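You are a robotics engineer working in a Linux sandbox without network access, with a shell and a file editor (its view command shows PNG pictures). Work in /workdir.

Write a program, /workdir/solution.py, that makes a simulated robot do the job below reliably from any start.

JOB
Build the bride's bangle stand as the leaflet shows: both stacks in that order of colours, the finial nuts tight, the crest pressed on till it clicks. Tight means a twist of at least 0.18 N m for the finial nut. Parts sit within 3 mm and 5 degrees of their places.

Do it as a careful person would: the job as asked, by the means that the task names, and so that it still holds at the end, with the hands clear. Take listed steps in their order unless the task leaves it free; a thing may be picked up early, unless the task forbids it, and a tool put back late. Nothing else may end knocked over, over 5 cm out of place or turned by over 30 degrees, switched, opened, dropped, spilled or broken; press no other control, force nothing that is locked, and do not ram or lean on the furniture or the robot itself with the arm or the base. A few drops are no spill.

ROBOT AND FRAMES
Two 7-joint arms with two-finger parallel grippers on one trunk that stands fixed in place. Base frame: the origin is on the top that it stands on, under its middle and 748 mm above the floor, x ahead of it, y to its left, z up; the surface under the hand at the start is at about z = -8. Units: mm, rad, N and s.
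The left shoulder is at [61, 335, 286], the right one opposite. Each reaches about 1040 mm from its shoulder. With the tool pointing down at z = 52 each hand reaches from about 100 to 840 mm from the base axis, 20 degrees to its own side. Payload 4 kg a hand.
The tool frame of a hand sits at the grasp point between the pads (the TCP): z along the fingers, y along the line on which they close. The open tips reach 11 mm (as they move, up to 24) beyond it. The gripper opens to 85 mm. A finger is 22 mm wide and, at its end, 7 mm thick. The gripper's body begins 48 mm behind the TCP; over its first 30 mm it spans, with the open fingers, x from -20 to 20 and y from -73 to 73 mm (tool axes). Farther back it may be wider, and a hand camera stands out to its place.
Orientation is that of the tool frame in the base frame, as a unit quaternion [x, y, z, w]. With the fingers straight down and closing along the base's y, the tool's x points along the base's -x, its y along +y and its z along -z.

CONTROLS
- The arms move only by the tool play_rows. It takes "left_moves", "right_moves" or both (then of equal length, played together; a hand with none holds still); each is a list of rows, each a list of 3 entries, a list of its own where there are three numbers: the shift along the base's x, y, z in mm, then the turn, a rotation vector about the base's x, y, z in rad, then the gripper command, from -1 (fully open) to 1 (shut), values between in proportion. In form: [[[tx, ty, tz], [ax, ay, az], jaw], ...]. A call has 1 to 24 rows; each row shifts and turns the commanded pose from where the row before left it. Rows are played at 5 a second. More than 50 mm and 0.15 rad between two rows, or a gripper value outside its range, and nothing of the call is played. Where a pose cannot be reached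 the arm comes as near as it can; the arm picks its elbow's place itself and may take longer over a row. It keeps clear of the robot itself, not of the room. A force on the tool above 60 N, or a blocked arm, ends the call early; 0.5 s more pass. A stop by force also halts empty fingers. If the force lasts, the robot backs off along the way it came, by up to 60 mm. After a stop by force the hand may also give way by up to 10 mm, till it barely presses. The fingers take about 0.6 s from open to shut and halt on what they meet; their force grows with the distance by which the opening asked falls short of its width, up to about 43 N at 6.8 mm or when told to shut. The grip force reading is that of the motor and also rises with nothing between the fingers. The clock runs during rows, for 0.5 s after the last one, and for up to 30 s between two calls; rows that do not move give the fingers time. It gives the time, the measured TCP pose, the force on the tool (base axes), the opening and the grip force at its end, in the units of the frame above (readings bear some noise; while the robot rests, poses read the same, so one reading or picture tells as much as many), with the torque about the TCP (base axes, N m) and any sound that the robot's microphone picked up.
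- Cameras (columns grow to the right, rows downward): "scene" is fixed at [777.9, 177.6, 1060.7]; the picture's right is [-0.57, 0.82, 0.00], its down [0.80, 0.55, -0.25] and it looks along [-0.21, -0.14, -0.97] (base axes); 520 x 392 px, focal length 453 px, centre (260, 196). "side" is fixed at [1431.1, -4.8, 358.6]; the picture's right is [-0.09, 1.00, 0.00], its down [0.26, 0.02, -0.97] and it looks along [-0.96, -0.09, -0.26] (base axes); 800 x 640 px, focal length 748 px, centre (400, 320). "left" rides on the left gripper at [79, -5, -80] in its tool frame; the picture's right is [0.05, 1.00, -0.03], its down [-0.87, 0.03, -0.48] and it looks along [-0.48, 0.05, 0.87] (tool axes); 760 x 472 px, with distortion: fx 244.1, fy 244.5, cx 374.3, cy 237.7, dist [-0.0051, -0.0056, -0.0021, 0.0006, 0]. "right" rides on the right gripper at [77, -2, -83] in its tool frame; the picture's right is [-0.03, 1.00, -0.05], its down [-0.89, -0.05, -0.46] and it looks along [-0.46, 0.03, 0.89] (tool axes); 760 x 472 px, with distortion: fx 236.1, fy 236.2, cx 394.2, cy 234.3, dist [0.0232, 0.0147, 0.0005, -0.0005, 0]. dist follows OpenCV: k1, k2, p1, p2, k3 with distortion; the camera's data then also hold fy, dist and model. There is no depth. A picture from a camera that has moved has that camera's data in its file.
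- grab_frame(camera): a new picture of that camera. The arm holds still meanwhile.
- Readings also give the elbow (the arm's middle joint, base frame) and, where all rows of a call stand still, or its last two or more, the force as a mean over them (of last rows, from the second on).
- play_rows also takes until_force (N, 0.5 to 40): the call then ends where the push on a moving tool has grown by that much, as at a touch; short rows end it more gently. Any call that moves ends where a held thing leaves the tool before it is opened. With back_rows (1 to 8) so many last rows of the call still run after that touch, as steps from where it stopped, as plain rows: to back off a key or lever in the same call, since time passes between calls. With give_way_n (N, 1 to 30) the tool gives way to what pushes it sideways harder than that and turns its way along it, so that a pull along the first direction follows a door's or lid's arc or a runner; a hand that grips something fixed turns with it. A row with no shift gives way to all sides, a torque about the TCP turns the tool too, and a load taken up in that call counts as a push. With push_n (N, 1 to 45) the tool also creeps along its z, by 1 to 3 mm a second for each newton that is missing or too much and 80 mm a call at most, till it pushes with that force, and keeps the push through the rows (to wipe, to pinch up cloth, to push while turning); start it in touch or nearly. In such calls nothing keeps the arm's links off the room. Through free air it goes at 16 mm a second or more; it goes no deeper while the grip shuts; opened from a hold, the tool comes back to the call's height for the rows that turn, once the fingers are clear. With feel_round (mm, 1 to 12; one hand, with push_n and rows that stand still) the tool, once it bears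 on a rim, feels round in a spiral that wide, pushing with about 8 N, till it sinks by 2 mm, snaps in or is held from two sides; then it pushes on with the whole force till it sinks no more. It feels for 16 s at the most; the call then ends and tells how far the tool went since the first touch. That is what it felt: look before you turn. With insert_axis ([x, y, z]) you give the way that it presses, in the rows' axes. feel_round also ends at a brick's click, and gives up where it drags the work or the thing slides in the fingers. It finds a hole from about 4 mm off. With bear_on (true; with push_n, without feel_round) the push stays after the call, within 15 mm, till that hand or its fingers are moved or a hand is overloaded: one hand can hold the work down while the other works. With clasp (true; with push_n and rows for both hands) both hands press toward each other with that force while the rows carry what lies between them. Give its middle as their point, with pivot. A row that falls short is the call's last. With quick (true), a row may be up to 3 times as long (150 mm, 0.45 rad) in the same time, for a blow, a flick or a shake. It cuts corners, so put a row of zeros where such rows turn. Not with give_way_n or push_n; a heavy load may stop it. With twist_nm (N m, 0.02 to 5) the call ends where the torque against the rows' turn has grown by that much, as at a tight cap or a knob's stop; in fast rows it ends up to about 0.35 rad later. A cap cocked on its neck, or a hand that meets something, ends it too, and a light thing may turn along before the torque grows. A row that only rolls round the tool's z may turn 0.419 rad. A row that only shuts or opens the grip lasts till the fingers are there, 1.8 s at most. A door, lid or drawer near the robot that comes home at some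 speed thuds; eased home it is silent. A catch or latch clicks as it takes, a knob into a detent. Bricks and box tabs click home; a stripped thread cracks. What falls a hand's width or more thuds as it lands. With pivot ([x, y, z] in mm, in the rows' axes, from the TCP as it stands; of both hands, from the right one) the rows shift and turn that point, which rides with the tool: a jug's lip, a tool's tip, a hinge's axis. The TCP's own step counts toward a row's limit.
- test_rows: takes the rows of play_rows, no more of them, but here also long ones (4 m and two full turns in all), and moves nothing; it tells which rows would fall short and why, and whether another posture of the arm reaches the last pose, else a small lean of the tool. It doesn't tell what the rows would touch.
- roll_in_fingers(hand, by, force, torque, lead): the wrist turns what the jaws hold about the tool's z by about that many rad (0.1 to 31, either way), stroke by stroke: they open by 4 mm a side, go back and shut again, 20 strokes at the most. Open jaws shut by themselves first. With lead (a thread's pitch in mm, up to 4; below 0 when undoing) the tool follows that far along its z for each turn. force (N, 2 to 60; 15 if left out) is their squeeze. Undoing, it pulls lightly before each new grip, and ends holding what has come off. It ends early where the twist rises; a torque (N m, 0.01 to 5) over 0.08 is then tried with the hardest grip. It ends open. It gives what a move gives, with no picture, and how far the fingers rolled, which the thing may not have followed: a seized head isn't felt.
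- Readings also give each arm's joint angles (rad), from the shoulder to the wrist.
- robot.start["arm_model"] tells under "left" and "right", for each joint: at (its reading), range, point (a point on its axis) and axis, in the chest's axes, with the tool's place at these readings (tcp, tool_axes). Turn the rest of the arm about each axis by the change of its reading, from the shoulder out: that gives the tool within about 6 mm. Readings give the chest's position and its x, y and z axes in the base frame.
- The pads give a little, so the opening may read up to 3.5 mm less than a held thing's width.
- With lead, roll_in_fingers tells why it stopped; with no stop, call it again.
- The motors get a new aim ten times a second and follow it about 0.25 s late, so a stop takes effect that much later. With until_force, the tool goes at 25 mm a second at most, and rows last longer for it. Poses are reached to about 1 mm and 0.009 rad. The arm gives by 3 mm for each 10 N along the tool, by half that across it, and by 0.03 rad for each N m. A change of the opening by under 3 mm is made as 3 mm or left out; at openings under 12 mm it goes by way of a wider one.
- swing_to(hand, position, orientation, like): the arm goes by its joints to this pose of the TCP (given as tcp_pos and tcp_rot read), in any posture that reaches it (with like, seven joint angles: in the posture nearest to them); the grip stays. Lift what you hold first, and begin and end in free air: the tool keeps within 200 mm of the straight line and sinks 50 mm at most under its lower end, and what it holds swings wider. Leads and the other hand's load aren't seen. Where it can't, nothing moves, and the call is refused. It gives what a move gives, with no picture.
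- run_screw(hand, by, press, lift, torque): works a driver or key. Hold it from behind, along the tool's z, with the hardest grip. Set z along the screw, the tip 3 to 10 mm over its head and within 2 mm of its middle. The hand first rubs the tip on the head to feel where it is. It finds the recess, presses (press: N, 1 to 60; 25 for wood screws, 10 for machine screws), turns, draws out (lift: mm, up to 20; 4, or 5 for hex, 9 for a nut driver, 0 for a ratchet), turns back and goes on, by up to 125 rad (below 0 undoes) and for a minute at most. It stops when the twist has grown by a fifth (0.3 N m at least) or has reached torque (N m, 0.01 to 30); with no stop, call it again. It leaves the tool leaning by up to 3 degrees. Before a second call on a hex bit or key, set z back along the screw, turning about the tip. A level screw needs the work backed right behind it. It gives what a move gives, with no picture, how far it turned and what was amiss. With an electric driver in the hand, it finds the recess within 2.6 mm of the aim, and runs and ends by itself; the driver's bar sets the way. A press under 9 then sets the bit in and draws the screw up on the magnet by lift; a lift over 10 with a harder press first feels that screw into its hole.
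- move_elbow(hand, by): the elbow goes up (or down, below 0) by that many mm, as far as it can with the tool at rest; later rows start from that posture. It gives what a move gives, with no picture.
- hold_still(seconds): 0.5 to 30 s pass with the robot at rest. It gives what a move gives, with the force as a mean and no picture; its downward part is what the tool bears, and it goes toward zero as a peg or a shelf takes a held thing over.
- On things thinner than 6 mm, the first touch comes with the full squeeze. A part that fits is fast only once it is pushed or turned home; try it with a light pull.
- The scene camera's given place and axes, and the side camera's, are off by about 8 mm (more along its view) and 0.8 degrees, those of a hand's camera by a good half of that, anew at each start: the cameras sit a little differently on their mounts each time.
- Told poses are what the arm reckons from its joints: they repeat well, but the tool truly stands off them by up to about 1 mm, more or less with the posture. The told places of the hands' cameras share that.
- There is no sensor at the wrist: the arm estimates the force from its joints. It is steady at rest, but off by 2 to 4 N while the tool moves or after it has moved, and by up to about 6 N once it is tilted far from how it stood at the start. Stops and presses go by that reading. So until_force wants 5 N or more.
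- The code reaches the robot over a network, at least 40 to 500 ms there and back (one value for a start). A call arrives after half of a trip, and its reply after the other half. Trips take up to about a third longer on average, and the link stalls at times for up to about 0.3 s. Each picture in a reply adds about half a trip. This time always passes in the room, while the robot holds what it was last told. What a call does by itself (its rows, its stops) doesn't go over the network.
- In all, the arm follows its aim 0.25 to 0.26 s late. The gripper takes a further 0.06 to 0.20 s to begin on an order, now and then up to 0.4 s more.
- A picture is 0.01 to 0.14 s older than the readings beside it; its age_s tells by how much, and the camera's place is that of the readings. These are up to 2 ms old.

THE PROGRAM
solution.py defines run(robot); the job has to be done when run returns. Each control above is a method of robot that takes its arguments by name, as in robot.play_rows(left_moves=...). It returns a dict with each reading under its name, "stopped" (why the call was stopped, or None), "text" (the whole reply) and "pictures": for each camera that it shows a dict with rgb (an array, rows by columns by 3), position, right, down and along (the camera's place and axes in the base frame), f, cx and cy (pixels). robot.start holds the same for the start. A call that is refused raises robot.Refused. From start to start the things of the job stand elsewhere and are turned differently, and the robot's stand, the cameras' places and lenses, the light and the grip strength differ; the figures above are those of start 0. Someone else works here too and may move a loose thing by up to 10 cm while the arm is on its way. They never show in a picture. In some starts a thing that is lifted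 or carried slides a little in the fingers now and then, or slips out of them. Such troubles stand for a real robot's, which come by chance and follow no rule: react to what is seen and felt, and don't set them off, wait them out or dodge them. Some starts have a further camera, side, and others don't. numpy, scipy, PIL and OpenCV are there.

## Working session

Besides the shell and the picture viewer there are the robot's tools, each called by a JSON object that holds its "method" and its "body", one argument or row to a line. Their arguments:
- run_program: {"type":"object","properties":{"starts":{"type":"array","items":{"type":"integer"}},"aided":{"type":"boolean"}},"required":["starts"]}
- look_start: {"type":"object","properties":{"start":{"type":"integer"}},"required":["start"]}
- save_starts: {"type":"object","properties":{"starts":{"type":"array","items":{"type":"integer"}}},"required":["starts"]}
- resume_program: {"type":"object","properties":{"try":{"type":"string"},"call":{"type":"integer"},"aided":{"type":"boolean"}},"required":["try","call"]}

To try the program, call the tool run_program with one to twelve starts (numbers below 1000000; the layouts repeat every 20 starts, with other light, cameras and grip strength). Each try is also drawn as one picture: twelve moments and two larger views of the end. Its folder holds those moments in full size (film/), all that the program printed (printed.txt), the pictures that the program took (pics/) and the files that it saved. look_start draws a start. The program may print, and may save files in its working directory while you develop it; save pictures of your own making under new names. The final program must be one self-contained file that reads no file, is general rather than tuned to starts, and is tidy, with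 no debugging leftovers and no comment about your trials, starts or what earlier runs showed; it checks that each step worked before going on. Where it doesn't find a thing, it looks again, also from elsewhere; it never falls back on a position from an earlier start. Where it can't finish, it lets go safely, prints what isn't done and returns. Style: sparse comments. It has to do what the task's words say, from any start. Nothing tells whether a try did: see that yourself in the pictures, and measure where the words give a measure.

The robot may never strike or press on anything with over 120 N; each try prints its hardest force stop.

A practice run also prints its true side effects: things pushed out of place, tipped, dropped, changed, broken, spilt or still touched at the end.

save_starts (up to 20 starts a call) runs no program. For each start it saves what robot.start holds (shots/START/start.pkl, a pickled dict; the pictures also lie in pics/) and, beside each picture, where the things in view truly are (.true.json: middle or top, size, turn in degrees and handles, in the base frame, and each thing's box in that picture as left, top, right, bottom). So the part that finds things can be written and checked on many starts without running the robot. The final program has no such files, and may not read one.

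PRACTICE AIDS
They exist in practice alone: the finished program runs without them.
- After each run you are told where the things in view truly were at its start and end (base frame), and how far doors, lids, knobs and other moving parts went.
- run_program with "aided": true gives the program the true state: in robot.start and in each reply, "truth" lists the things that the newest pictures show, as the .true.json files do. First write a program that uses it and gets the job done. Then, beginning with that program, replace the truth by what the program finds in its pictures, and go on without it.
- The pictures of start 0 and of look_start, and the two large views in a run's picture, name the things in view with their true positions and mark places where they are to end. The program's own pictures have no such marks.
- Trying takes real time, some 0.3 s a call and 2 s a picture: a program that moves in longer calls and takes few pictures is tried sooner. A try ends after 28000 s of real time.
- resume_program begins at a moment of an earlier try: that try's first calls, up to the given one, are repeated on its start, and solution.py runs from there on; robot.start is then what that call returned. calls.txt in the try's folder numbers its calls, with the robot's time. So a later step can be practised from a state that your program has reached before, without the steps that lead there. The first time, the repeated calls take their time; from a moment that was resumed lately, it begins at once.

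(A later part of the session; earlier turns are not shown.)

```bash
cd /workdir && cat src/i_grasp.py src/j_job.py; cat dev.py mont.py
```

```text
# ---------------------------------------------------------------- choosing grasps

FINGER_HALF = 11.0
HALF_TURN = pose(R=turn(EZ, 180))
OTHER_END = pose(R=turn(EY, 180))


def pinch(point, closing, up, tilt, depth, width):
    """Tool pose whose pads close on the point, leaning by tilt from up, their lowest corner that deep below it."""
    t = np.radians(tilt)
    aside = np.sign(tilt) * FINGER_HALF * (max(0.0, 1 - abs(tilt) / 45) - np.cos(t))
    tip = pose((aside, 0, FINGER_HALF * abs(np.sin(t)) - depth), turn(EY, tilt) @ DOWN)
    return frame(point, up, np.cross(closing, up)) @ tip @ pose(-tip_reach(max(width - 2, 0)) * EZ)


def rest_frames(thing):
    """The frames of the thing that look alike and are worth trying as its own."""
    if thing.kind == "crest":
        return [thing.T if thing.T[2, 1] > 0 else thing.T @ HALF_TURN]
    if thing.kind == "bar":
        return [thing.T if thing.axis[2] > 0 else thing.T @ OTHER_END]
    z = thing.axis * (-1 if thing.kind != "nut" and thing.axis[2] < 0 else 1)
    T = frame(thing.p, z, np.cross(EZ, z) if abs(z[2]) < 0.95 else EX)
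    return [T, T @ OTHER_END] if thing.kind != "nut" and z[2] < 0.5 else [T]


def grasps(thing, T, s):
    """The width to grip and the ways to do it, as (cost, tool pose), for the thing in frame T at size s."""
    x, y, z = T[:3, :3].T
    upright = z[2] > 0.8
    around = circle(36) @ turn(EZ, 5) @ T[:3, :3].T

    def ways(width, points, closings, up, tilts, depths):
        return s * width, [(cost + far + abs(tilt) / 40, pinch(apply(T, s * np.array(point)), closing, up, tilt, s * depth, s * width))
                           for (point, far), closing, tilt, (depth, cost) in itertools.product(points, closings, tilts, depths)]

    if thing.kind in COLOURS:
        low = RING_HEIGHT[thing.kind] / 2
        if upright:
            return ways(2 * RING_RADIUS, [((0, 0, 0), 0)], around, z, (0, -14, 14, -28, 28), [(low - 1.8, 0), (low - 6.5, 2)])
        return ways(2 * RING_RADIUS, [((0, 0, 0), 0)], (x, -x), y, (-60, -45, 45, 60), [(8, 0)])
    if thing.kind == "roll":
        end = [((0, 0, ROLL_LENGTH / 2 - 21), 0)]
        if upright:
            return ways(2 * ROLL_RADIUS, end, around[::3], z, span(45, 15), [(14, 0)])
        return ways(2 * ROLL_RADIUS, end, (x, -x), y, span(90, 10), [(16, 0), (12, 1)])
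    if thing.kind == "bar":
        points = [((along, 0, 0), abs(along) / 8) for along in (0, -10, 10)]
        return ways(2 * BAR_HALF[1], points, (y, -y), z, span(30, 10), [(BAR_HALF[2] - 1, 0)])
    if thing.kind == "nut":
        belly = [((0, 0, NUT_BELLY), 0)]
        if upright:
            return ways(2 * NUT_RADIUS, belly, around, z, (0,), [(9, 0), (4, 2)])
        return ways(2 * NUT_RADIUS, belly, (x, -x), y, span(70, 10), [(10.8, 0), (8, 1), (5, 2.5), (3, 5)])
    widest = [((0, 0, LEAF_WIDEST), 0)]
    if upright:
        return ways(2 * LEAF_HALF[1], widest, (y, -y), z, (0,), [(LEAF_WIDEST - COLLAR_HEIGHT - 2, 0)])
    return ways(2 * LEAF_HALF[0], widest, (x, -x), y, span(70, 10), [(d, 0.5 * (8 - d)) for d in np.arange(8, 1, -0.75)])


@dataclass
class Seat:
    """Where a part is to go: a pose on an anchor, entered from that height; its turn is free unless keyed."""
    anchor: Thing
    local: np.ndarray
    entry: float
    keyed: bool = False
    slide: float = 0.0

    @property
    def T(self):
        return self.anchor.T @ self.local

    def tool(self, hold, like):
        """The tool pose, turned about as `like` is, that seats a part so held."""
        now, T = like @ hold, self.T
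        if self.keyed:
            return min(T, T @ HALF_TURN, key=lambda T: gap(T, now)[1]) @ inv(hold)
        return pose(T[:3, 3], turn_onto(now[:3, 2], T[:3, 2]) @ now[:3, :3]) @ inv(hold)


@dataclass
class Move:
    """A way to take a part to its seat."""
    cost: float
    arm: Arm
    width: float
    opening: float
    hold: np.ndarray
    take: np.ndarray
    take_posture: np.ndarray
    leave: np.ndarray
    leave_posture: np.ndarray


def lean_cost(tools):
    lean = angle(tools[:, :3, 2], -EZ)
    return np.where(lean > 72, np.inf, (lean / 50) ** 2)


def lowest_release(tools, spheres, things, seat):
    """How far above each tool pose the hand has to stop, and the room it has from there up."""
    rises = np.append(np.arange(0, seat.slide + 1, 3), np.arange(seat.slide + 12, seat.entry + 12, 12))
    room = np.minimum.accumulate(room_above(tools, spheres, things, rises)[:, ::-1], 1)[:, ::-1]
    first = np.argmax(room > 1.5, 1) if seat.slide else np.zeros(len(room), int)
    return rises[first], room[np.arange(len(room)), first]


def landings(arm, seat, hold, width, things):
    """Costs, tool poses and postures with which a part so held can be seated."""
    turns = yaws(180 if seat.keyed else 15)
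    tools = np.array([seat.T @ pose(R=R) @ inv(hold) for R in turns])
    cost = lean_cost(tools)
    if np.isinf(cost).all():
        return cost, tools, np.zeros((len(tools), 7))
    spheres = np.vstack([hand_spheres(width + 10), hand_spheres(width)])
    early, room = lowest_release(tools, spheres, things, seat)
    aside = room_above(tools, spheres, [t for t in things if norm((t.middle - seat.T[:3, 3])[:2]) > 60 and t.kind not in GROUND],
                       (early.min(), early.min() + 25, early.min() + 50)).min(1)
    cost += np.where((early > seat.slide) | (room < 0.2), np.inf, early / 60) + (12 - aside) / 6
    strain, q = arm.best_postures(np.stack([shifted(tools, (seat.entry + 15) * EZ), tools], 1), things, 0.02)
    return cost + strain, tools, q


def plan_move(cell, thing, seat, views=(), shunned=(), arms=None):
    """The best way to take the thing to the seat, or None. Shunned are tool poses that failed."""
    scene, best = cell.scene, None
    others = [other for other in scene.things if other is not thing]
    near = [other for other in others if other.distance(thing.middle[None], 0)[0] < 400]
    ground, solid = ([other for other in near if (other.kind in GROUND) == which] for which in (True, False))
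    for T in rest_frames(thing):
        width, ways = grasps(thing, T, scene.size)
        cost, tools = map(np.array, zip(*ways))
        cost += lean_cost(tools)
        cost[room_above(tools, hand_spheres(max(width - 2, 0)), ground, [0])[:, 0] < 0.1] = np.inf
        for failed in shunned:
            cost += 3.0 * ((norm(tools[:, :3, 3] - failed[:3, 3]) < 20) & (abs(tools[:, :3, 1] @ failed[:3, 1]) > 0.9)
                           & (angle(tools[:, :3, 2], failed[:3, 2]) < 16))
        cost, tools = cost[np.isfinite(cost)], tools[np.isfinite(cost)]
        if not len(tools):
            continue
        crowding, slacks = [], np.array([15, 9, 5.0])
        for slack in slacks:
            spheres = hand_spheres(width + slack)
            room = room_above(tools, spheres, solid, (0, 8, 20, 40)).min(1)
            room = np.minimum(room, room_above(tools, spheres, ground, [0])[:, 0] * 30)
            room = np.minimum(room, room_above(tools, spheres, [thing], [0])[:, 0] * 8)
            crowding.append(np.where(room > 0.6, 5 / np.maximum(room + 0.6, 1), np.inf) + 12 / slack
                            + unseen_clutter(scene, tools, width + slack, views))
        cost, slack = cost + np.min(crowding, 0), slacks[np.argmin(crowding, 0)]
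        keep = np.argsort(cost)[:min(150, np.isfinite(cost).sum())]
        cost, tools, slack = cost[keep], tools[keep], slack[keep]
        for arm in arms or cell.arms if len(keep) else ():
            strain, postures = arm.best_postures(np.stack([shifted(tools, 60 * EZ), tools], 1), others)
            total, known = cost + strain + 0.6 * (arm is not cell.active), {}
            for k in np.argsort(total):
                if total[k] >= (best.cost - 0.5 if best else np.inf):
                    break
                hold = inv(tools[k]) @ T
                key = k if seat.keyed else tuple(np.round(inv(hold)[2] * [8, 8, 8, 0.3]))
                if key not in known:
                    known[key] = landings(arm, seat, hold, width, others)
                more, leaves, qs = known[key]
                more = more + 0.2 * norm((qs - postures[k]) * JOINT_EFFORT)
                j = more.argmin()
                if total[k] + more[j] < (best.cost if best else np.inf):
                    best = Move(total[k] + more[j], arm, width, width + slack[k], hold, tools[k], postures[k], leaves[j], qs[j])
    if best: log("   plan", thing.kind, best.arm.name, "cost", best.cost, "slack", best.opening - best.width, "take", best.take[:3, 3], best.take[:3, 1], angle(best.take[:3, 2], -EZ), "leave", angle(best.leave[:3, 2], -EZ), "q", best.take_posture, best.leave_posture) #DEV
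    return best


def unseen_clutter(scene, tools, opening, views):
    """A cost for grasps whose finger tips would come down where the views show more than bare ground."""
    if not views or tools[:, 2, 3].min() > scene.level + 60:
        return 0.0
    tips = carried(tools, grid(span(9, 3), np.outer([-1, 1], opening / 2 + np.array([1, 4, 7])).ravel(), [tip_reach(opening)]))
    tips[..., 2] = scene.level + 6
    return 4 * scene.clutter(tips, views).mean(1)


# ---------------------------------------------------------------- the job

TOUCH = 7.0
SQUEEZE = 8.0
HOVER = {"roll": 62.0, "ring": 50.0, "bar": 55.0, "nut": 38.0, "crest": 45.0}


class Job:
    def __init__(self, robot):
        self.cell = Cell(robot)
        self.scene = self.cell.scene
        self.order = []
        self.shunned = []
        self.last_seen = {}

    def seat(self, x, z, entry, **options):
        s = self.scene.size
        return Seat(self.scene.base, pose((s * x, 0, s * z)), s * entry + 7, **options)

    def choose(self, kind):
        """The loose part of the kind to use next."""
        if not self.scene.loose(kind):
            self.cell.seek(kind, self.last_seen.get(kind))
        side = self.cell.active.side
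        return min(self.scene.loose(kind), key=lambda thing: norm((thing.p - self.scene.base.p)[:2])
                   + 150 * ((thing.p - self.scene.base.p)[1] * side < 0) * (self.scene.base.distance(thing.middle[None])[0] > 50))

    def inspect(self, thing, move):
        """Looks at the thing and its neighbours from close by. Returns it, as it is now, and the views."""
        cell, kind, middle = self.cell, thing.kind, thing.middle
        self.last_seen[kind] = middle
        if move:
            arm, hover = move.arm, shifted(move.take, HOVER[family(kind)] * EZ)
            cell.use(arm)
            arm.opening = max(move.opening, 60.0)
            eye = apply(hover, arm.eye)
            views = [cell.look_at(middle, norm(eye - middle), [eye], arm, turns=[hover[:3, :3]], spread=(0, 50))]
            arm.travel(hover, move.take_posture)
            views.append(arm.look())
        else:
            views = cell.observe(middle, 150, 3)
        self.scene.update(views, middle)
        found = min(self.scene.loose(kind), key=lambda other: norm(other.middle - middle), default=None)
        if found is None or norm(found.middle - middle) > 30:
            raise Trouble(f"the {kind} is not where it was")
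        return found, views

    def take(self, thing, seat):
        """Picks the thing up so that it can go to the seat. Returns the move, or None if no grasp serves."""
        move = plan_move(self.cell, thing, seat, shunned=self.shunned)
        for _ in range(3):
            first = move
            thing, views = self.inspect(thing, move)
            move = plan_move(self.cell, thing, seat, views, self.shunned)
            if not move or (first and move.arm is first.arm and gap(move.take, first.take)[1] < 45):
                break
        if move:
            self.grip(thing, move)
        return thing, move

    def grip(self, thing, move):
        arm, kind = move.arm, family(thing.kind)
        self.cell.use(arm)
        hover = shifted(move.take, HOVER[kind] * EZ)
        if max(gap(arm.T, hover)) > 6:
            arm.travel(hover, move.take_posture)
        arm.opening = move.opening
        top = apply(thing.T, thing.body.skin)[:, 2].max() - apply(move.take, hand_spheres(move.opening)[:, :3])[:, 2].min()
        above = shifted(move.take, min(top + 8, HOVER[kind]) * EZ)
        arm.checked(arm.home_in(above, 0.6, step=20, rest=1), above)
        arm.line(move.take, step=4, until_force=TOUCH)
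        if gap(arm.T, move.take)[0] > 3:
            self.shunned.append(move.take)
            raise Trouble(f"the fingers met something beside the {thing.kind}")
        arm.set_jaws(move.width - SQUEEZE)
        log("   grip", thing.kind, move.width, arm.width, arm.reading("grip_force"), (arm.T - move.take)[:3, 3], arm.reading("wrist_force")) #DEV
        if not max(move.width - 5.5, 0.8) < arm.width < move.width + 2.5:
            self.shunned.append(move.take)
            arm.set_jaws(move.opening)
            raise Trouble(f"the fingers did not close on the {thing.kind}")
        arm.load, arm.hold = thing, inv(arm.T) @ move.take @ move.hold
        arm.hold[1, 3] = move.hold[1, 3]
        lifted = shifted(arm.T, 28 * EZ)
        arm.checked(arm.line(lifted, step=10), lifted)

    def bring(self, move, seat):
        """Carries the load to just above the seat and lines it up. Returns the tool pose that seats it."""
        arm = move.arm
        hover = shifted(seat.tool(arm.hold, move.leave), (seat.entry + 6) * EZ)
        target = seat.T[:3, 3].copy()
        if seat.anchor is self.scene.base:
            target[2] = self.scene.level + self.scene.size * (BAR_TOP if self.scene.fitted else 70)
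        arm.travel(shifted(hover, 15 * EZ), move.leave_posture)
        views = []
        if seat.anchor is not self.scene.table:
            eye = apply(hover, arm.eye)
            views.append(self.cell.look_at(target, norm(eye - target), [eye], arm, turns=[hover[:3, :3]], spread=(0, 55)))
        arm.travel(hover, move.leave_posture)
        views.append(arm.look())
        if seat.anchor is self.scene.base and not self.scene.follow_base(views):
            raise Trouble("the base is not where it was")
        if seat.anchor.kind == "holder":
            fit(seat.anchor, views, SHIFT, self.scene.things)
            log("   holder", seat.anchor.p, seat.anchor.quality) #DEV
        tool = seat.tool(arm.hold, arm.T)
        above = shifted(tool, (seat.entry - 3) * EZ)
        arm.checked(arm.home_in(above), above)
        return tool

    def lower(self, arm, tool, step=5.0):
        """Goes down to the tool pose till something is touched. Returns the height that is left."""
        reply = arm.line(tool, step=step, until_force=TOUCH)
        log("   lower", (arm.T - tool)[:3, 3], arm.reading("wrist_force"), arm.width) #DEV
        return arm.T[2, 3] - tool[2, 3]

    def release(self, arm, rise, by=10.0):
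        thing = arm.load
        thing.T = arm.T @ arm.hold
        arm.load = None
        arm.set_jaws(max(arm.width + by, 13))
        up = shifted(arm.T, rise * EZ)
        arm.checked(arm.line(up, step=18), up)

    def confirm(self, arm, thing, seat):
        """Looks whether the thing sits in its seat."""
        thing.T = seat.tool(np.eye(4), thing.T)
        arm.opening = max(arm.opening, 60.0)
        view = self.cell.look_at(thing.middle, 170, arm=arm, turns=[arm.T[:3, :3]], spread=(38, 60))
        trial = Thing(thing.kind, thing.body, thing.T)
        self.scene.things.remove(thing)
        fit(trial, [view], FREEDOM.get(thing.kind, ROUND), self.scene.things, stiffness=0.3)
        good = self.scene.looks_right(trial, [view])
        self.scene.things.append(thing)
        log("   confirm", good, trial.quality, trial.p - thing.p, gap(trial.T, thing.T)[1]) #DEV
        self.scene.fitted.append(thing)

    def thread_on(self, arm, tool, seat):
        """Lowers a bored part over the post's tip, feeling for it if it bears on the tip."""
        inside = shifted(tool, max(seat.entry - 15, 0) * EZ)
        if self.lower(arm, inside, 2.5) > 2.5:
            reply = arm.play([STILL] * 3, push_n=8, feel_round=4, insert_axis=[0, 0, -1])
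            log("   feel", reply["text"][-400:]) #DEV
        return pose((*arm.T[:2, 3], tool[2, 3]), tool[:3, :3])

    def fit_roll(self, x):
        seat = self.seat(x, PLATE_TOP + ROLL_LENGTH / 2, POST_TOP - PLATE_TOP)
        roll, move = self.take(self.choose("roll"), seat)
        arm = move.arm
        tool = self.thread_on(arm, self.bring(move, seat), seat)
        if self.lower(arm, shifted(tool, EZ)) > 8:
            raise Trouble("the roll does not go down its post")
        self.release(arm, 70)
        self.confirm(arm, roll, seat)

    def fit_ring(self, x, layer):
        colour = self.order[layer]
        floor = PLATE_TOP + sum(RING_HEIGHT[below] for below in self.order[:layer])
        seat = self.seat(x, floor + RING_HEIGHT[colour] / 2, POST_TOP - floor, slide=60.0)
        ring, move = self.take(self.choose(colour), seat)
        arm = move.arm
        tool = self.bring(move, seat)
        early = lowest_release(tool[None], hand_spheres(arm.width + 3), self.cell.obstacles(), seat)[0][0]
        log("   early", early) #DEV
        if self.lower(arm, shifted(tool, (early + 1) * EZ)) > 8:
            raise Trouble("the bangle does not go down its roll")
        self.release(arm, seat.entry - early + 8)
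        self.confirm(arm, ring, seat)

    def fit_bar(self):
        seat = self.seat(0, BAR_TOP - BAR_HALF[2], POST_TOP - PLATE_TOP - ROLL_LENGTH, keyed=True)
        bar, move = self.take(self.choose("bar"), seat)
        arm = move.arm
        tool = self.thread_on(arm, self.bring(move, seat), seat)
        if self.lower(arm, tool, 3) > 4:
            raise Trouble("the bar does not go down the posts")
        self.release(arm, 40)
        self.confirm(arm, bar, seat)

    def stand_up(self, thing):
        for spot in self.scene.free_spots(thing, 13):
            seat = Seat(self.scene.table, pose(spot - self.scene.table.p), 15.0)
            if plan_move(self.cell, thing, seat, shunned=self.shunned):
                break
        thing, move = self.take(thing, seat)
        arm = move.arm
        tool = self.bring(move, seat)
        self.lower(arm, shifted(tool, -1.5 * EZ), 2)
        self.release(arm, 45)
        return thing

    def save(self, k): #DEV
        c = self.cell #DEV
        pickle.dump(dict(k=k, call=_D['calls'], start=c.robot.start, state=c.state, scene=dump_scene(self.scene), order=self.order, active=c.active.name, arms=[(a.mount, a.cast, a.opening, a.hold, a.load and [t for t in self.scene.things if t.kind not in ('table', 'robot')].index(a.load)) for a in c.arms]), open(f"ck_{k}_{_D['calls']}.pkl", 'wb')) #DEV
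        log("== checkpoint", k) #DEV

def restore(robot, path): #DEV
    d = pickle.load(open(path, 'rb')); now = robot.start; robot.start = d['start']; job = Job(robot); c = job.cell #DEV
    c.state.update(d['state']); c.state.update(now); load_scene(c.scene, d['scene']); job.order = d['order']; _D['calls'] = d['call']; job.k0 = d['k'] #DEV
    for a, (a.mount, a.cast, a.opening, a.hold, i) in zip(c.arms, d['arms']): #DEV
        a.load = None if i is None else [t for t in c.scene.things if t.kind not in ('table', 'robot')][i] #DEV
        if a.name == d['active']: c.active = a #DEV
    return job #DEV

import glob, json, pickle, sys, os, time
import numpy as np, cv2
np.set_printoptions(precision=2,suppress=True,linewidth=200)
from mont import mont
for _f in sorted(glob.glob('/workdir/src/[a-y]_*.py')):
    exec(compile(open(_f).read(),_f,'exec'))
def pic(path):
    d=json.load(open(path[:-4]+'.json')); d['rgb']=cv2.imread(path)[...,::-1]; return d
def start(s): return pickle.load(open(f'/workdir/shots/{s}/start.pkl','rb'))
def truth(s):
    th={}
    for f in glob.glob(f'/workdir/shots/{s%20}/pics/*.true.json'):
        for t in json.load(open(f))['things']: th[(t['name'],tuple(t['centre']))]=t
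    return list(th.values())
def bgr(a): return np.ascontiguousarray(np.clip(a,0,255).astype(np.uint8)[...,::-1])
def load_views(run,lo=0,hi=1e9):
    out={}; f=open(f'/workdir/runs/{run}/views.pkl','rb'); recs=[]
    while True:
        try: recs.append(pickle.load(f))
        except EOFError: break
    mounts={r['hand']:r['mount'] for r in recs}; casts={r['hand']:r.get('cast',0) for r in recs}
    files=sorted([f for f in glob.glob(f'/workdir/runs/{run}/pics/*.png') if not os.path.basename(f).startswith('000_') and f.endswith(('left.png','right.png'))],key=lambda f:int(os.path.basename(f).split('_')[0]))
    for r,f in zip(recs,files):
        if not lo<=r['n']<=hi: continue
        v=View(pic(f),mounts[r['hand']],casts[r['hand']]); v.hide(r['T'],r['width']); v.rec=r; v.n=r['n']; out[r['n']]=v
    return out
def facing(v,p,half,k,gamma=.8,up=EZ):
    F=frame(p,np.array(p)-v.eye,np.cross(np.array(p)-v.eye,up))
    u,w=np.meshgrid(*[np.arange(-half,half,1/k)]*2)
    px=v.project(apply(F,np.stack([u,w,0*u],-1))).astype(np.float32)
    return bgr(255*(cv2.remap(v.rgb,px,None,cv2.INTER_CUBIC)/255)**gamma)
def ortho(v,F,ur,vr,k,step=10,gamma=.7):
    u,w=np.meshgrid(np.arange(*ur,1/k),np.arange(vr[1],vr[0],-1/k))
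    im=cv2.remap(v.rgb,v.project(apply(F,np.stack([u,w,0*u],-1))).astype(np.float32),None,cv2.INTER_CUBIC); im=bgr(255*(im/255)**gamma)
    if step:
      for a in range(-500,500,step):
        for b in range(-500,500,step): cv2.circle(im,(int((a-ur[0])*k),int((vr[1]-b)*k)),1,(0,0,255) if a*b==0 else (0,255,0),-1)
    return im
def overlay(v,things,p=None,half=40,size=300,others=(),gamma=.75):
    if p is None: b=things[0].body.bounds; p=apply(things[0].T,(b.low+b.high)/2)
    k=size/2/half; im=facing(v,p,half,k,gamma)[:size,:size].copy(); F=frame(p,np.array(p)-v.eye,np.cross(np.array(p)-v.eye,EZ))
    for t in things:
        P=apply(inv(F),apply(t.T,outline(t,v,others,400)[0])); d=norm(np.array(p)-v.eye)
        for q in (P[:,:2]*d/(d+P[:,2:])+half)*k: cv2.circle(im,tuple(np.round(q*8).astype(int).tolist()),5,(255,255,0),-1,cv2.LINE_AA,3)
    return im
def draw_plan(plan,things):
    im=bgr(255*(plan.rgb/255)**.8)
    for t in things:
        if t.kind=='table': continue
        for so in t.body.solids: cv2.polylines(im,[cv2.convexHull(np.round(plan.project(apply(t.T,so.corners()))*8).astype(np.int32))],True,(255,255,0),1,cv2.LINE_AA,3)
        if t.kind not in('robot','tray','easel','rest'): cv2.putText(im,t.kind[:2] if t.kind in COLOURS else t.kind,tuple((plan.project(t.middle)+([-8,4] if t.kind in COLOURS else [8,-8])).astype(int).tolist()),0,.4,(255,255,255),1)
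    return im
def scene_of(run,f='scene.pkl'): return load_scene(Scene([(60,330),(60,-330)]),pickle.load(open(f'/workdir/runs/{run}/{f}','rb')))
def table_pic(S,V,step=1.2,w=1000,h=470):
    P=Plan(V,S.level+16,*AREA,step,S.of('leaflet','robot')); im=draw_plan(P,S.things)
    x=S.leaflet.T[:2,0]; y=np.array([x[1],-x[0]]); c=P.project(np.mean([t.p for t in S.of('tray')],0))-y*20; w,h=int(w/step),int(h/step)
    return cv2.warpAffine(im,np.column_stack([-x,y,c+x*w/2-y*h/2]),(w,h),flags=cv2.INTER_LINEAR|cv2.WARP_INVERSE_MAP)
import sys, cv2, numpy as np
def mont(ims, cols, out, scale=1.0, labels=None):
    h=max(i.shape[0] for i in ims); w=max(i.shape[1] for i in ims)
    rows=(len(ims)+cols-1)//cols
    M=np.zeros((rows*h,cols*w,3),np.uint8)
    for k,i in enumerate(ims):
        r,c=divmod(k,cols)
        M[r*h:r*h+i.shape[0],c*w:c*w+i.shape[1]]=i
        if labels: cv2.putText(M,str(labels[k]),(c*w+3,r*h+16),0,0.55,(0,255,255),1)
    if scale!=1: M=cv2.resize(M,None,fx=scale,fy=scale,interpolation=cv2.INTER_CUBIC if scale>1 else cv2.INTER_AREA)
    cv2.imwrite(out,M)
```

{"method": "run_program", "body": {
  "starts": [22,23],
  "aided": true
}}

```text
start 22: the program ran to its end; ended at 362 s after 297 calls; force stops 0; side effects: none; picture: runs/006_start22/film.png
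truly, at the start (base frame, mm): bangle stand base middle [499.0, -107.0, 59.0], turned 165.0 degrees; velvet roll middle [409.0, -415.0, 47.0], turned -150.0 degrees; bridal kada middle [523.0, -388.0, 8.0], turned 120.0 degrees; bridal bangle middle [541.0, -315.0, 7.0], turned -142.0 degrees; bridal bangle middle [700.0, 213.0, 6.0], turned 18.0 degrees; bridal bangle middle [632.0, -328.0, 6.0], turned 11.0 degrees; bridal bangle middle [574.0, 176.0, 7.0], turned -128.0 degrees; bridal kada middle [593.0, -400.0, 8.0], turned -110.0 degrees; velvet roll middle [371.0, 234.0, 39.0], turned 92.0 degrees; bridal kada middle [497.0, 109.0, 8.0], turned 20.0 degrees; bridal bangle middle [567.0, -491.0, 7.0], turned -28.0 degrees; bridal bangle middle [589.0, 251.0, 6.0], turned -147.0 degrees; bridal bangle middle [651.0, 134.0, 6.0], turned 65.0 degrees; bridal bangle middle [648.0, 21.0, 4.0], turned 160.0 degrees; bridal kada middle [497.0, -454.0, 8.0], turned 58.0 degrees; cross bar middle [506.0, 271.0, 12.0], turned -103.0 degrees
truly, at the end (base frame, mm): bangle stand base middle [498.0, -106.0, 59.0], turned 165.0 degrees; velvet roll middle [449.0, -92.0, 58.0], turned -45.0 degrees; bridal kada middle [449.0, -92.0, 20.0], turned 164.0 degrees; bridal bangle middle [547.0, -119.0, 35.0], turned -128.0 degrees; bridal bangle middle [700.0, 213.0, 6.0], turned 18.0 degrees; bridal bangle middle [632.0, -328.0, 6.0], turned 11.0 degrees; bridal bangle middle [574.0, 176.0, 7.0], turned -128.0 degrees; bridal kada middle [593.0, -400.0, 8.0], turned -110.0 degrees; velvet roll middle [546.0, -119.0, 58.0], turned -174.0 degrees; bridal kada middle [546.0, -119.0, 20.0], turned -52.0 degrees; bridal bangle middle [567.0, -491.0, 7.0], turned -28.0 degrees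; bridal bangle middle [589.0, 251.0, 6.0], turned -147.0 degrees; bridal bangle middle [651.0, 134.0, 6.0], turned 65.0 degrees; bridal bangle middle [449.0, -93.0, 35.0], turned 98.0 degrees; bridal kada middle [497.0, -454.0, 8.0], turned 58.0 degrees; cross bar middle [498.0, -106.0, 110.0], turned -16.0 degrees

start 23: the program ran to its end; ended at 465 s after 280 calls; force stops 0; side effects: bs bar is still touched; picture: runs/006_start23/film.png
truly, at the start (base frame, mm): bangle stand base middle [412.0, 128.0, 58.0], turned -56.0 degrees; velvet roll middle [438.0, -251.0, 46.0], turned 75.0 degrees; bridal kada middle [531.0, -110.0, 7.0], turned 22.0 degrees; bridal bangle middle [624.0, -219.0, 6.0], turned 49.0 degrees; bridal bangle middle [639.0, -121.0, 5.0], turned -34.0 degrees; bridal bangle middle [475.0, 532.0, 6.0], turned -143.0 degrees; bridal bangle middle [539.0, -263.0, 3.0], turned -152.0 degrees; bridal kada middle [612.0, 12.0, 7.0], turned -77.0 degrees; velvet roll middle [410.0, 290.0, 47.0], turned 37.0 degrees; bridal kada middle [562.0, 561.0, 8.0], turned -179.0 degrees; bridal bangle middle [504.0, 359.0, 6.0], turned -64.0 degrees; bridal bangle middle [508.0, -30.0, 5.0], turned -7.0 degrees; bridal bangle middle [589.0, 471.0, 6.0], turned -175.0 degrees; bridal bangle middle [631.0, 349.0, 6.0], turned -127.0 degrees; bridal kada middle [507.0, 443.0, 8.0], turned -111.0 degrees; cross bar middle [402.0, 466.0, 12.0], turned 114.0 degrees
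truly, at the end (base frame, mm): bangle stand base middle [412.0, 127.0, 58.0], turned -56.0 degrees; velvet roll middle [383.0, 170.0, 58.0], turned -133.0 degrees; bridal kada middle [531.0, -110.0, 7.0], turned 22.0 degrees; bridal bangle middle [624.0, -219.0, 6.0], turned 49.0 degrees; bridal bangle middle [639.0, -121.0, 5.0], turned -34.0 degrees; bridal bangle middle [475.0, 532.0, 6.0], turned -143.0 degrees; bridal bangle middle [539.0, -263.0, 3.0], turned -152.0 degrees; bridal kada middle [382.0, 171.0, 19.0], turned -163.0 degrees; velvet roll middle [440.0, 84.0, 58.0], turned 10.0 degrees; bridal kada middle [562.0, 561.0, 8.0], turned -179.0 degrees; bridal bangle middle [441.0, 86.0, 34.0], turned -99.0 degrees; bridal bangle middle [508.0, -30.0, 5.0], turned -7.0 degrees; bridal bangle middle [589.0, 471.0, 6.0], turned -175.0 degrees; bridal bangle middle [382.0, 171.0, 34.0], turned -153.0 degrees; bridal kada middle [440.0, 85.0, 19.0], turned -177.0 degrees; cross bar middle [411.0, 126.0, 126.0], turned 125.0 degrees
Traceback (most recent call last):
  File "solution.py", line 2203, in run
    f(*a); job.save(k+1)
    ~^^^^
  File "solution.py", line 2168, in fit_bar
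    raise Trouble("the bar does not go down the posts")
<run_path>.Trouble: the bar does not go down the posts
```

```bash
cd /workdir && grep -v "  seen\|glide\|swing dq" runs/006_start22/log.txt | cut -c1-260 | tail -120
```

```text
[27 22s 21r] mount left [ 1.3   2.9  12.01  2.6  -0.95 -0.98] 1649 0.18
[53 48s 44r] mount right [-2.16 -0.38 -3.73  0.9   0.02  2.81] 2132 0.13
[53 48s 44r] leaflet [203.79 -57.51 128.97] [ 0.84 -0.21  0.5 ] 1.0 0.57 51
[53 48s 50r] tray [ 498.06 -376.94] 158.5 [136.  122.1] 0.63
[53 48s 50r] tray [562.08 193.48] 153.5 [135.01 129.05] 0.7
[79 82s 79r] mount left [ 1.27  2.56 12.65  2.59 -0.92 -0.98] 2561 0.19
[79 82s 82r] mount right [-2.18 -0.74 -3.59  0.78  0.01  2.8 ] 3420 0.18
[82 101s 104r] icon [0.23 0.35] [191. 170. 144.] 220.5
[82 101s 104r] icon [ 0.54 -0.12] [190. 168. 141.] 242.3
[82 101s 104r] icon [0.04 0.08] [192. 170. 144.] 296.84
[82 101s 104r] icon [-0.17  0.1 ] [186. 163. 139.] 302.13
[82 101s 104r] icon [ 0.32 -0.04] [190. 167. 143.] 274.86
[82 101s 104r] icon [0.21 0.32] [190. 168. 141.] 269.48
[82 101s 104r] ['gold', 'red', 'white', 'green', 'red', 'gold'] {'roll': 2, 'ring': 12, 'bar': 1, 'crest': 1, 'holder': 1, 'nut': 2}
[82 101s 104r] == checkpoint 0
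[82 101s 104r]    plan roll left cost 2.4 slack 15.0 take [372.56 234.53  76.26] [-0. -1. -0.] 15.36 leave 15.0 q [ 0.24  0.47  0.    1.91 -0.07  1.03 -0.2 ] [ 0.65  0.8   0.    0.94 -0.22  1.26 -2.16]
[88 107s 109r]    plan roll left cost 2.21 slack 15.0 take [371.95 234.79  75.77] [-0. -1. -0.] 15.05 leave 15.0 q [ 0.24  0.46 -0.    1.92 -0.07  1.02 -0.2 ] [ 0.65  0.8   0.    0.94 -0.22  1.26 -2.16]
[91 112s 113r]    grip roll 47.53 47.7 43.6 [-0.05  0.51  0.23] [ 0.4 -0.4  0.6]
[97 119s 121r]    hold roll 0.56 [ 0.14 -0.48 -0.23] [0.01 0.31 0.  ] 0.56 [ 0.75 -0.5  -0.7 ] [-0.04 -0.79 -0.  ] 
[100 121s 124r]    hold roll 0.57 [0.03 0.61 0.22] [-0.12 -0.53  0.04] 0.56 [ 0.53  0.64 -0.15] [-0.04 -1.42  0.  ] 
[100 121s 125r]    base 0.58 [-0.33 -0.02 -0.2 ] 0.01
[106 128s 131r]    lower [-0.36  0.01  0.14] [ 1.4 -1.   0.5] 47.1
[107 132s 137r]    lower [0.4  0.3  0.04] [ 2.3 -1.  -0.3] 47.1
[112 136s 141r]    confirm True 0.6 [ 0.15  0.28 -0.79] 0.4
[112 136s 141r] == checkpoint 1
[112 136s 141r]    plan roll left cost 3.21 slack 15.0 take [ 406.76 -410.94   81.81] [-0.87 -0.5   0.01] 30.46 leave 30.0 q [ 1.15  1.03  0.    0.84  0.07  0.74 -0.14] [ 1.1   0.79  0.    1.05  0.5   1.49 -1.96]
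[118 144s 148r]    plan roll left cost 2.97 slack 15.0 take [ 406.18 -410.     82.84] [-0.87 -0.5   0.01] 30.01 leave 30.0 q [ 1.02  1.06 -0.4   0.83  0.53  0.81 -0.36] [ 1.1   0.79  0.    1.05  0.5   1.49 -1.96]
[121 151s 153r]    grip roll 47.53 48.0 43.8 [-0.88  0.4  -0.54] [ 0.5 -0.9 -0.4]
[127 157s 161r]    hold roll 0.61 [0.27 0.15 0.26] [0.09 0.4  0.05] 0.58 [-4.48  0.23 -1.18] [ 0.02 -6.61  0.01] 
[130 158s 164r]    hold roll 0.56 [0.18 0.   0.03] [ 0.1  -0.26  0.06] 0.56 [0.63 0.01 0.06] [0.1  0.28 0.07] 
[130 158s 164r]    base 0.43 [-0.02  0.76  0.02] 0.22
[136 164s 170r]    lower [ 0.5   0.13 -0.49] [ 0.9 -3.   0.4] 47.7
[137 169s 178r]    lower [-0.3   0.1  -0.49] [-0.2 -1.7 -1.7] 47.7
[142 173s 182r]    confirm True 0.66 [-0.74  0.51 -0.3 ] 0.24
[142 173s 182r] == checkpoint 2
[142 173s 183r]    plan gold left cost 2.71 slack 15.0 take [495.25 107.    23.83] [ 0.94 -0.34  0.01] 14.62 leave 14.0 q [ 0.63  0.72 -0.    1.62  0.32  0.89 -2.06] [ 0.84  0.84  0.    1.04  0.22  1.12 -1.  ]
[147 177s 188r]    plan gold left cost 2.59 slack 15.0 take [495.58 107.42  23.82] [ 0.94 -0.34 -0.01] 14.2 leave 14.0 q [ 0.62  0.72 -0.    1.61  0.3   0.9  -2.04] [ 0.83  0.83  0.    1.06  0.2   1.09 -0.91]
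[152 183s 192r]    grip gold 57.81 57.4 35.1 [-0.08 -0.12  0.48] [-0.9  0.1  0.7]
[157 188s 200r]    hold gold 0.6 [-0.94  0.41 -0.44] [-0.16 -0.73 -0.04] 0.6 [-1.29  0.48 -0.12] [-0.14 -0.95 -0.04] 
[159 190s 202r]    hold gold 0.57 [ 0.44 -0.24  0.11] [-0.04  0.13 -0.01] 0.57 [ 0.66 -0.32 -0.13] [-0.07  0.31 -0.02] 
[159 190s 202r]    base 0.42 [-0.98  0.13 -0.03] 0.07
[164 194s 207r]    early 36.0
[165 198s 213r]    lower [-0.11  0.39  1.68] [ 0.  -2.3  2.4] 56.7
[170 202s 218r]    confirm True 0.44 [-1.09  0.54  0.02] 0.88
[170 202s 218r] == checkpoint 3
[170 202s 219r]    plan gold right cost 3.44 slack 15.0 take [ 524.73 -386.62   23.57] [ 0.5  -0.87 -0.01] 14.14 leave 14.0 q [-0.04  0.77 -0.    1.51  0.14  1.08  0.49] [ 0.39  0.54 -0.    1.62 -0.26  1.09 -1.05]
[177 215s 229r]    plan gold right cost 2.27 slack 15.0 take [ 523.5  -387.25   22.28] [ 0.5  -0.87 -0.01] 0.37 leave 0.0 q [-0.13  0.64 -0.    1.75 -0.01  0.75  0.66] [0.55 0.49 0.   1.69 0.   0.96 0.75]
[181 222s 234r]    grip gold 57.81 58.3 44.2 [-0.3  -0.05  0.42] [-3.8  0.9  0.7]
[186 227s 241r]    hold gold 0.61 [-0.25 -0.07 -0.09] [-0.03  0.03 -0.  ] 0.61 [-0.41 -0.08  0.08] [-0.02 -0.11 -0.  ] 
[188 228s 243r]    hold gold 0.6 [-0.07  0.07 -0.19] [-0.16 -0.52 -0.  ] 0.6 [ 0.07  0.08 -0.36] [-0.17 -0.41 -0.  ] 
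[188 228s 243r]    base 0.5 [ 0.63 -0.01  0.17] 0.08
[189 229s 244r]    early 48.0
[190 233s 248r]    lower [-0.19 -0.1   0.1 ] [-1.1  2.2  2.7] 58.3
[195 238s 253r]    confirm True 0.51 [0.19 0.43 0.08] 1.58
[195 238s 253r] == checkpoint 4
[195 238s 254r]    plan red right cost 2.03 slack 15.0 take [ 540.97 -314.61   21.69] [ 0.17 -0.98 -0.  ] 0.36 leave 0.0 q [ 0.03  0.67 -0.    1.7  -0.    0.77  0.15] [0.41 0.64 0.   1.41 0.   1.09 0.2 ]
[200 243s 260r]    plan red right cost 1.88 slack 15.0 take [ 540.94 -314.76   22.13] [-0. -1. -0.] 0.38 leave 0.0 q [ 0.03  0.67 -0.    1.7  -0.    0.77 -0.03] [ 0.41  0.64 -0.    1.41  0.    1.09 -0.15]
[204 250s 265r]    grip red 57.81 58.3 44.1 [ 0.26 -0.24 -0.03] [-0.8  0.6  1.1]
[209 256s 272r]    hold red 0.66 [ 0.26 -0.06  0.03] [ 0.   -0.52  0.  ] 0.66 [ 0.44 -0.05 -0.19] [ 0.01 -0.36  0.  ] 
[211 258s 275r]    hold red 0.63 [-0.06  0.14 -0.23] [-0.01 -0.36 -0.  ] 0.65 [ 0.3   0.09 -0.72] [-0.01 -0.02  0.  ] 
[211 258s 275r]    base 0.44 [-0.06 -0.02  0.06] 0.07
[214 260s 278r]    early 30.0
[215 264s 282r]    lower [-0.78 -0.26 -0.4 ] [-0.9  2.4  3.1] 58.3
[220 269s 286r]    confirm True 0.5 [-0.23  0.2   0.07] 0.56
[220 269s 286r] == checkpoint 5
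[220 269s 287r]    plan red right cost 2.39 slack 15.0 take [647.67  19.87  20.98] [-0.   -0.99 -0.1 ] 8.57 leave 14.0 q [ 0.52  0.99 -0.    1.   -0.04  1.   -0.51] [ 0.7   0.55 -0.    1.6   0.25  1.11 -2.14]
[225 274s 292r]    plan red right cost 2.26 slack 15.0 take [648.4   20.44  21.12] [-0.49 -0.87 -0.02] 4.09 leave 14.0 q [ 0.56  1.07 -0.    0.81  0.05  1.21 -1.1 ] [ 0.68  0.59  0.    1.54  0.2   1.18 -2.35]
[231 282s 297r]    grip red 57.81 58.0 44.0 [ 0.1   0.06 -0.42] [-3.1  1.7  0.4]
[236 287s 303r]    hold red 0.66 [0.56 0.54 0.14] [-0.02 -0.18 -0.01] 0.66 [ 0.89  0.58 -0.22] [0.04 0.02 0.01] 
[239 288s 306r]    hold red 0.66 [-0.36 -0.1  -0.51] [ 0.04 -0.94  0.01] 0.67 [ 0.1  -0.11 -1.36] [0.09 0.37 0.02] 
[239 288s 306r]    base 0.49 [-0.59 -0.17  0.03] 0.05
[244 292s 310r]    early 15.0
[245 297s 314r]    lower [ 0.2   0.3  -1.17] [-2.3  1.3  2.9] 58.0
[250 301s 318r]    confirm True 0.44 [ 0.33 -0.31 -0.26] 0.57
[250 301s 318r] == checkpoint 6
[250 301s 319r]    plan bar right cost 2.51 slack 15.0 take [502.59 267.52  34.21] [-0.97  0.22 -0.09] 20.87 leave 20.0 q [ 1.08  1.02  0.41  1.03 -0.56  0.84 -2.37] [ 0.35  0.76 -0.    1.23 -0.2   1.45 -0.56]
[255 307s 324r]    plan bar right cost 2.4 slack 15.0 take [505.71 266.84  34.  ] [-0.97  0.22  0.  ] 20.2 leave 20.0 q [ 0.86  1.02  0.    0.94 -0.21  0.87 -2.55] [ 0.35  0.76  0.    1.23 -0.2   1.45 -0.56]
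[258 313s 329r]    grip bar 26.39 26.4 44.3 [0.09 0.26 0.1 ] [-0.1  2.1 -0.1]
[263 318s 337r]    hold bar 0.51 [-1.13 -0.28 -0.46] [ 0.06 -0.01  0.07] 0.53 [-1.34 -0.24 -0.52] [ 0.02 -0.29  0.04] 
[265 319s 340r]    hold bar 0.55 [ 0.07  0.29 -0.12] [0.03 0.03 0.09] 0.56 [ 0.51  0.3  -0.82] [0.04 0.33 0.06] 
[265 319s 340r]    base 0.42 [0.72 0.1  0.02] 0.2
[271 325s 347r]    lower [-0.13  0.11 -0.71] [-1.2  3.8  0.1] 26.4
[272 326s 349r]    lower [0.1  0.3  0.42] [-3.2  2.1  1.5] 26.4
[276 330s 353r]    confirm True 0.49 [ 0.46  0.04 -0.65] 0.24
[276 330s 353r] == checkpoint 7
[276 330s 353r]    plan nut right cost 6.58 slack 15.0 take [ 451.44 -304.65   25.84] [-0.75  0.67  0.  ] 48.94 leave 40.0 q [-0.56  0.71 -0.    2.42 -1.73  0.85 -0.01] [ 1.03  1.02 -0.    1.33  0.76  1.13 -2.28]
[276 330s 354r]    plan nut right cost 6.58 slack 15.0 take [ 451.44 -304.65   25.84] [-0.75  0.67  0.  ] 48.94 leave 40.0 q [-0.56  0.71 -0.    2.42 -1.73  0.85 -0.01] [ 1.03  1.02 -0.    1.33  0.76  1.13 -2.28]
[281 337s 360r]    plan nut right cost 6.83 slack 15.0 take [ 451.87 -305.23   25.73] [-0.77  0.64  0.  ] 48.28 leave 40.0 q [-0.56  0.71 -0.    2.39 -1.66  0.84 -0.06] [ 1.03  1.02 -0.    1.33  0.76  1.13 -2.28]
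[285 343s 365r]    grip nut 24.77 24.5 43.8 [-0.07  0.23  0.47] [-0.2  0.8 -0.7]
[291 355s 385r]    hold nut 0.45 [0.03 0.39 0.01] [ 0.   -0.04  0.01] 0.43 [-0.34  0.51  0.55] [ 0.01 -0.07  0.01] 
[295 360s 391r]    lower [ 0.83 -0.31  3.29] [-3.6  1.   6.4] 24.5
[297 362s 394r] == checkpoint 8
[297 362s 394r] 45.5 344132
```

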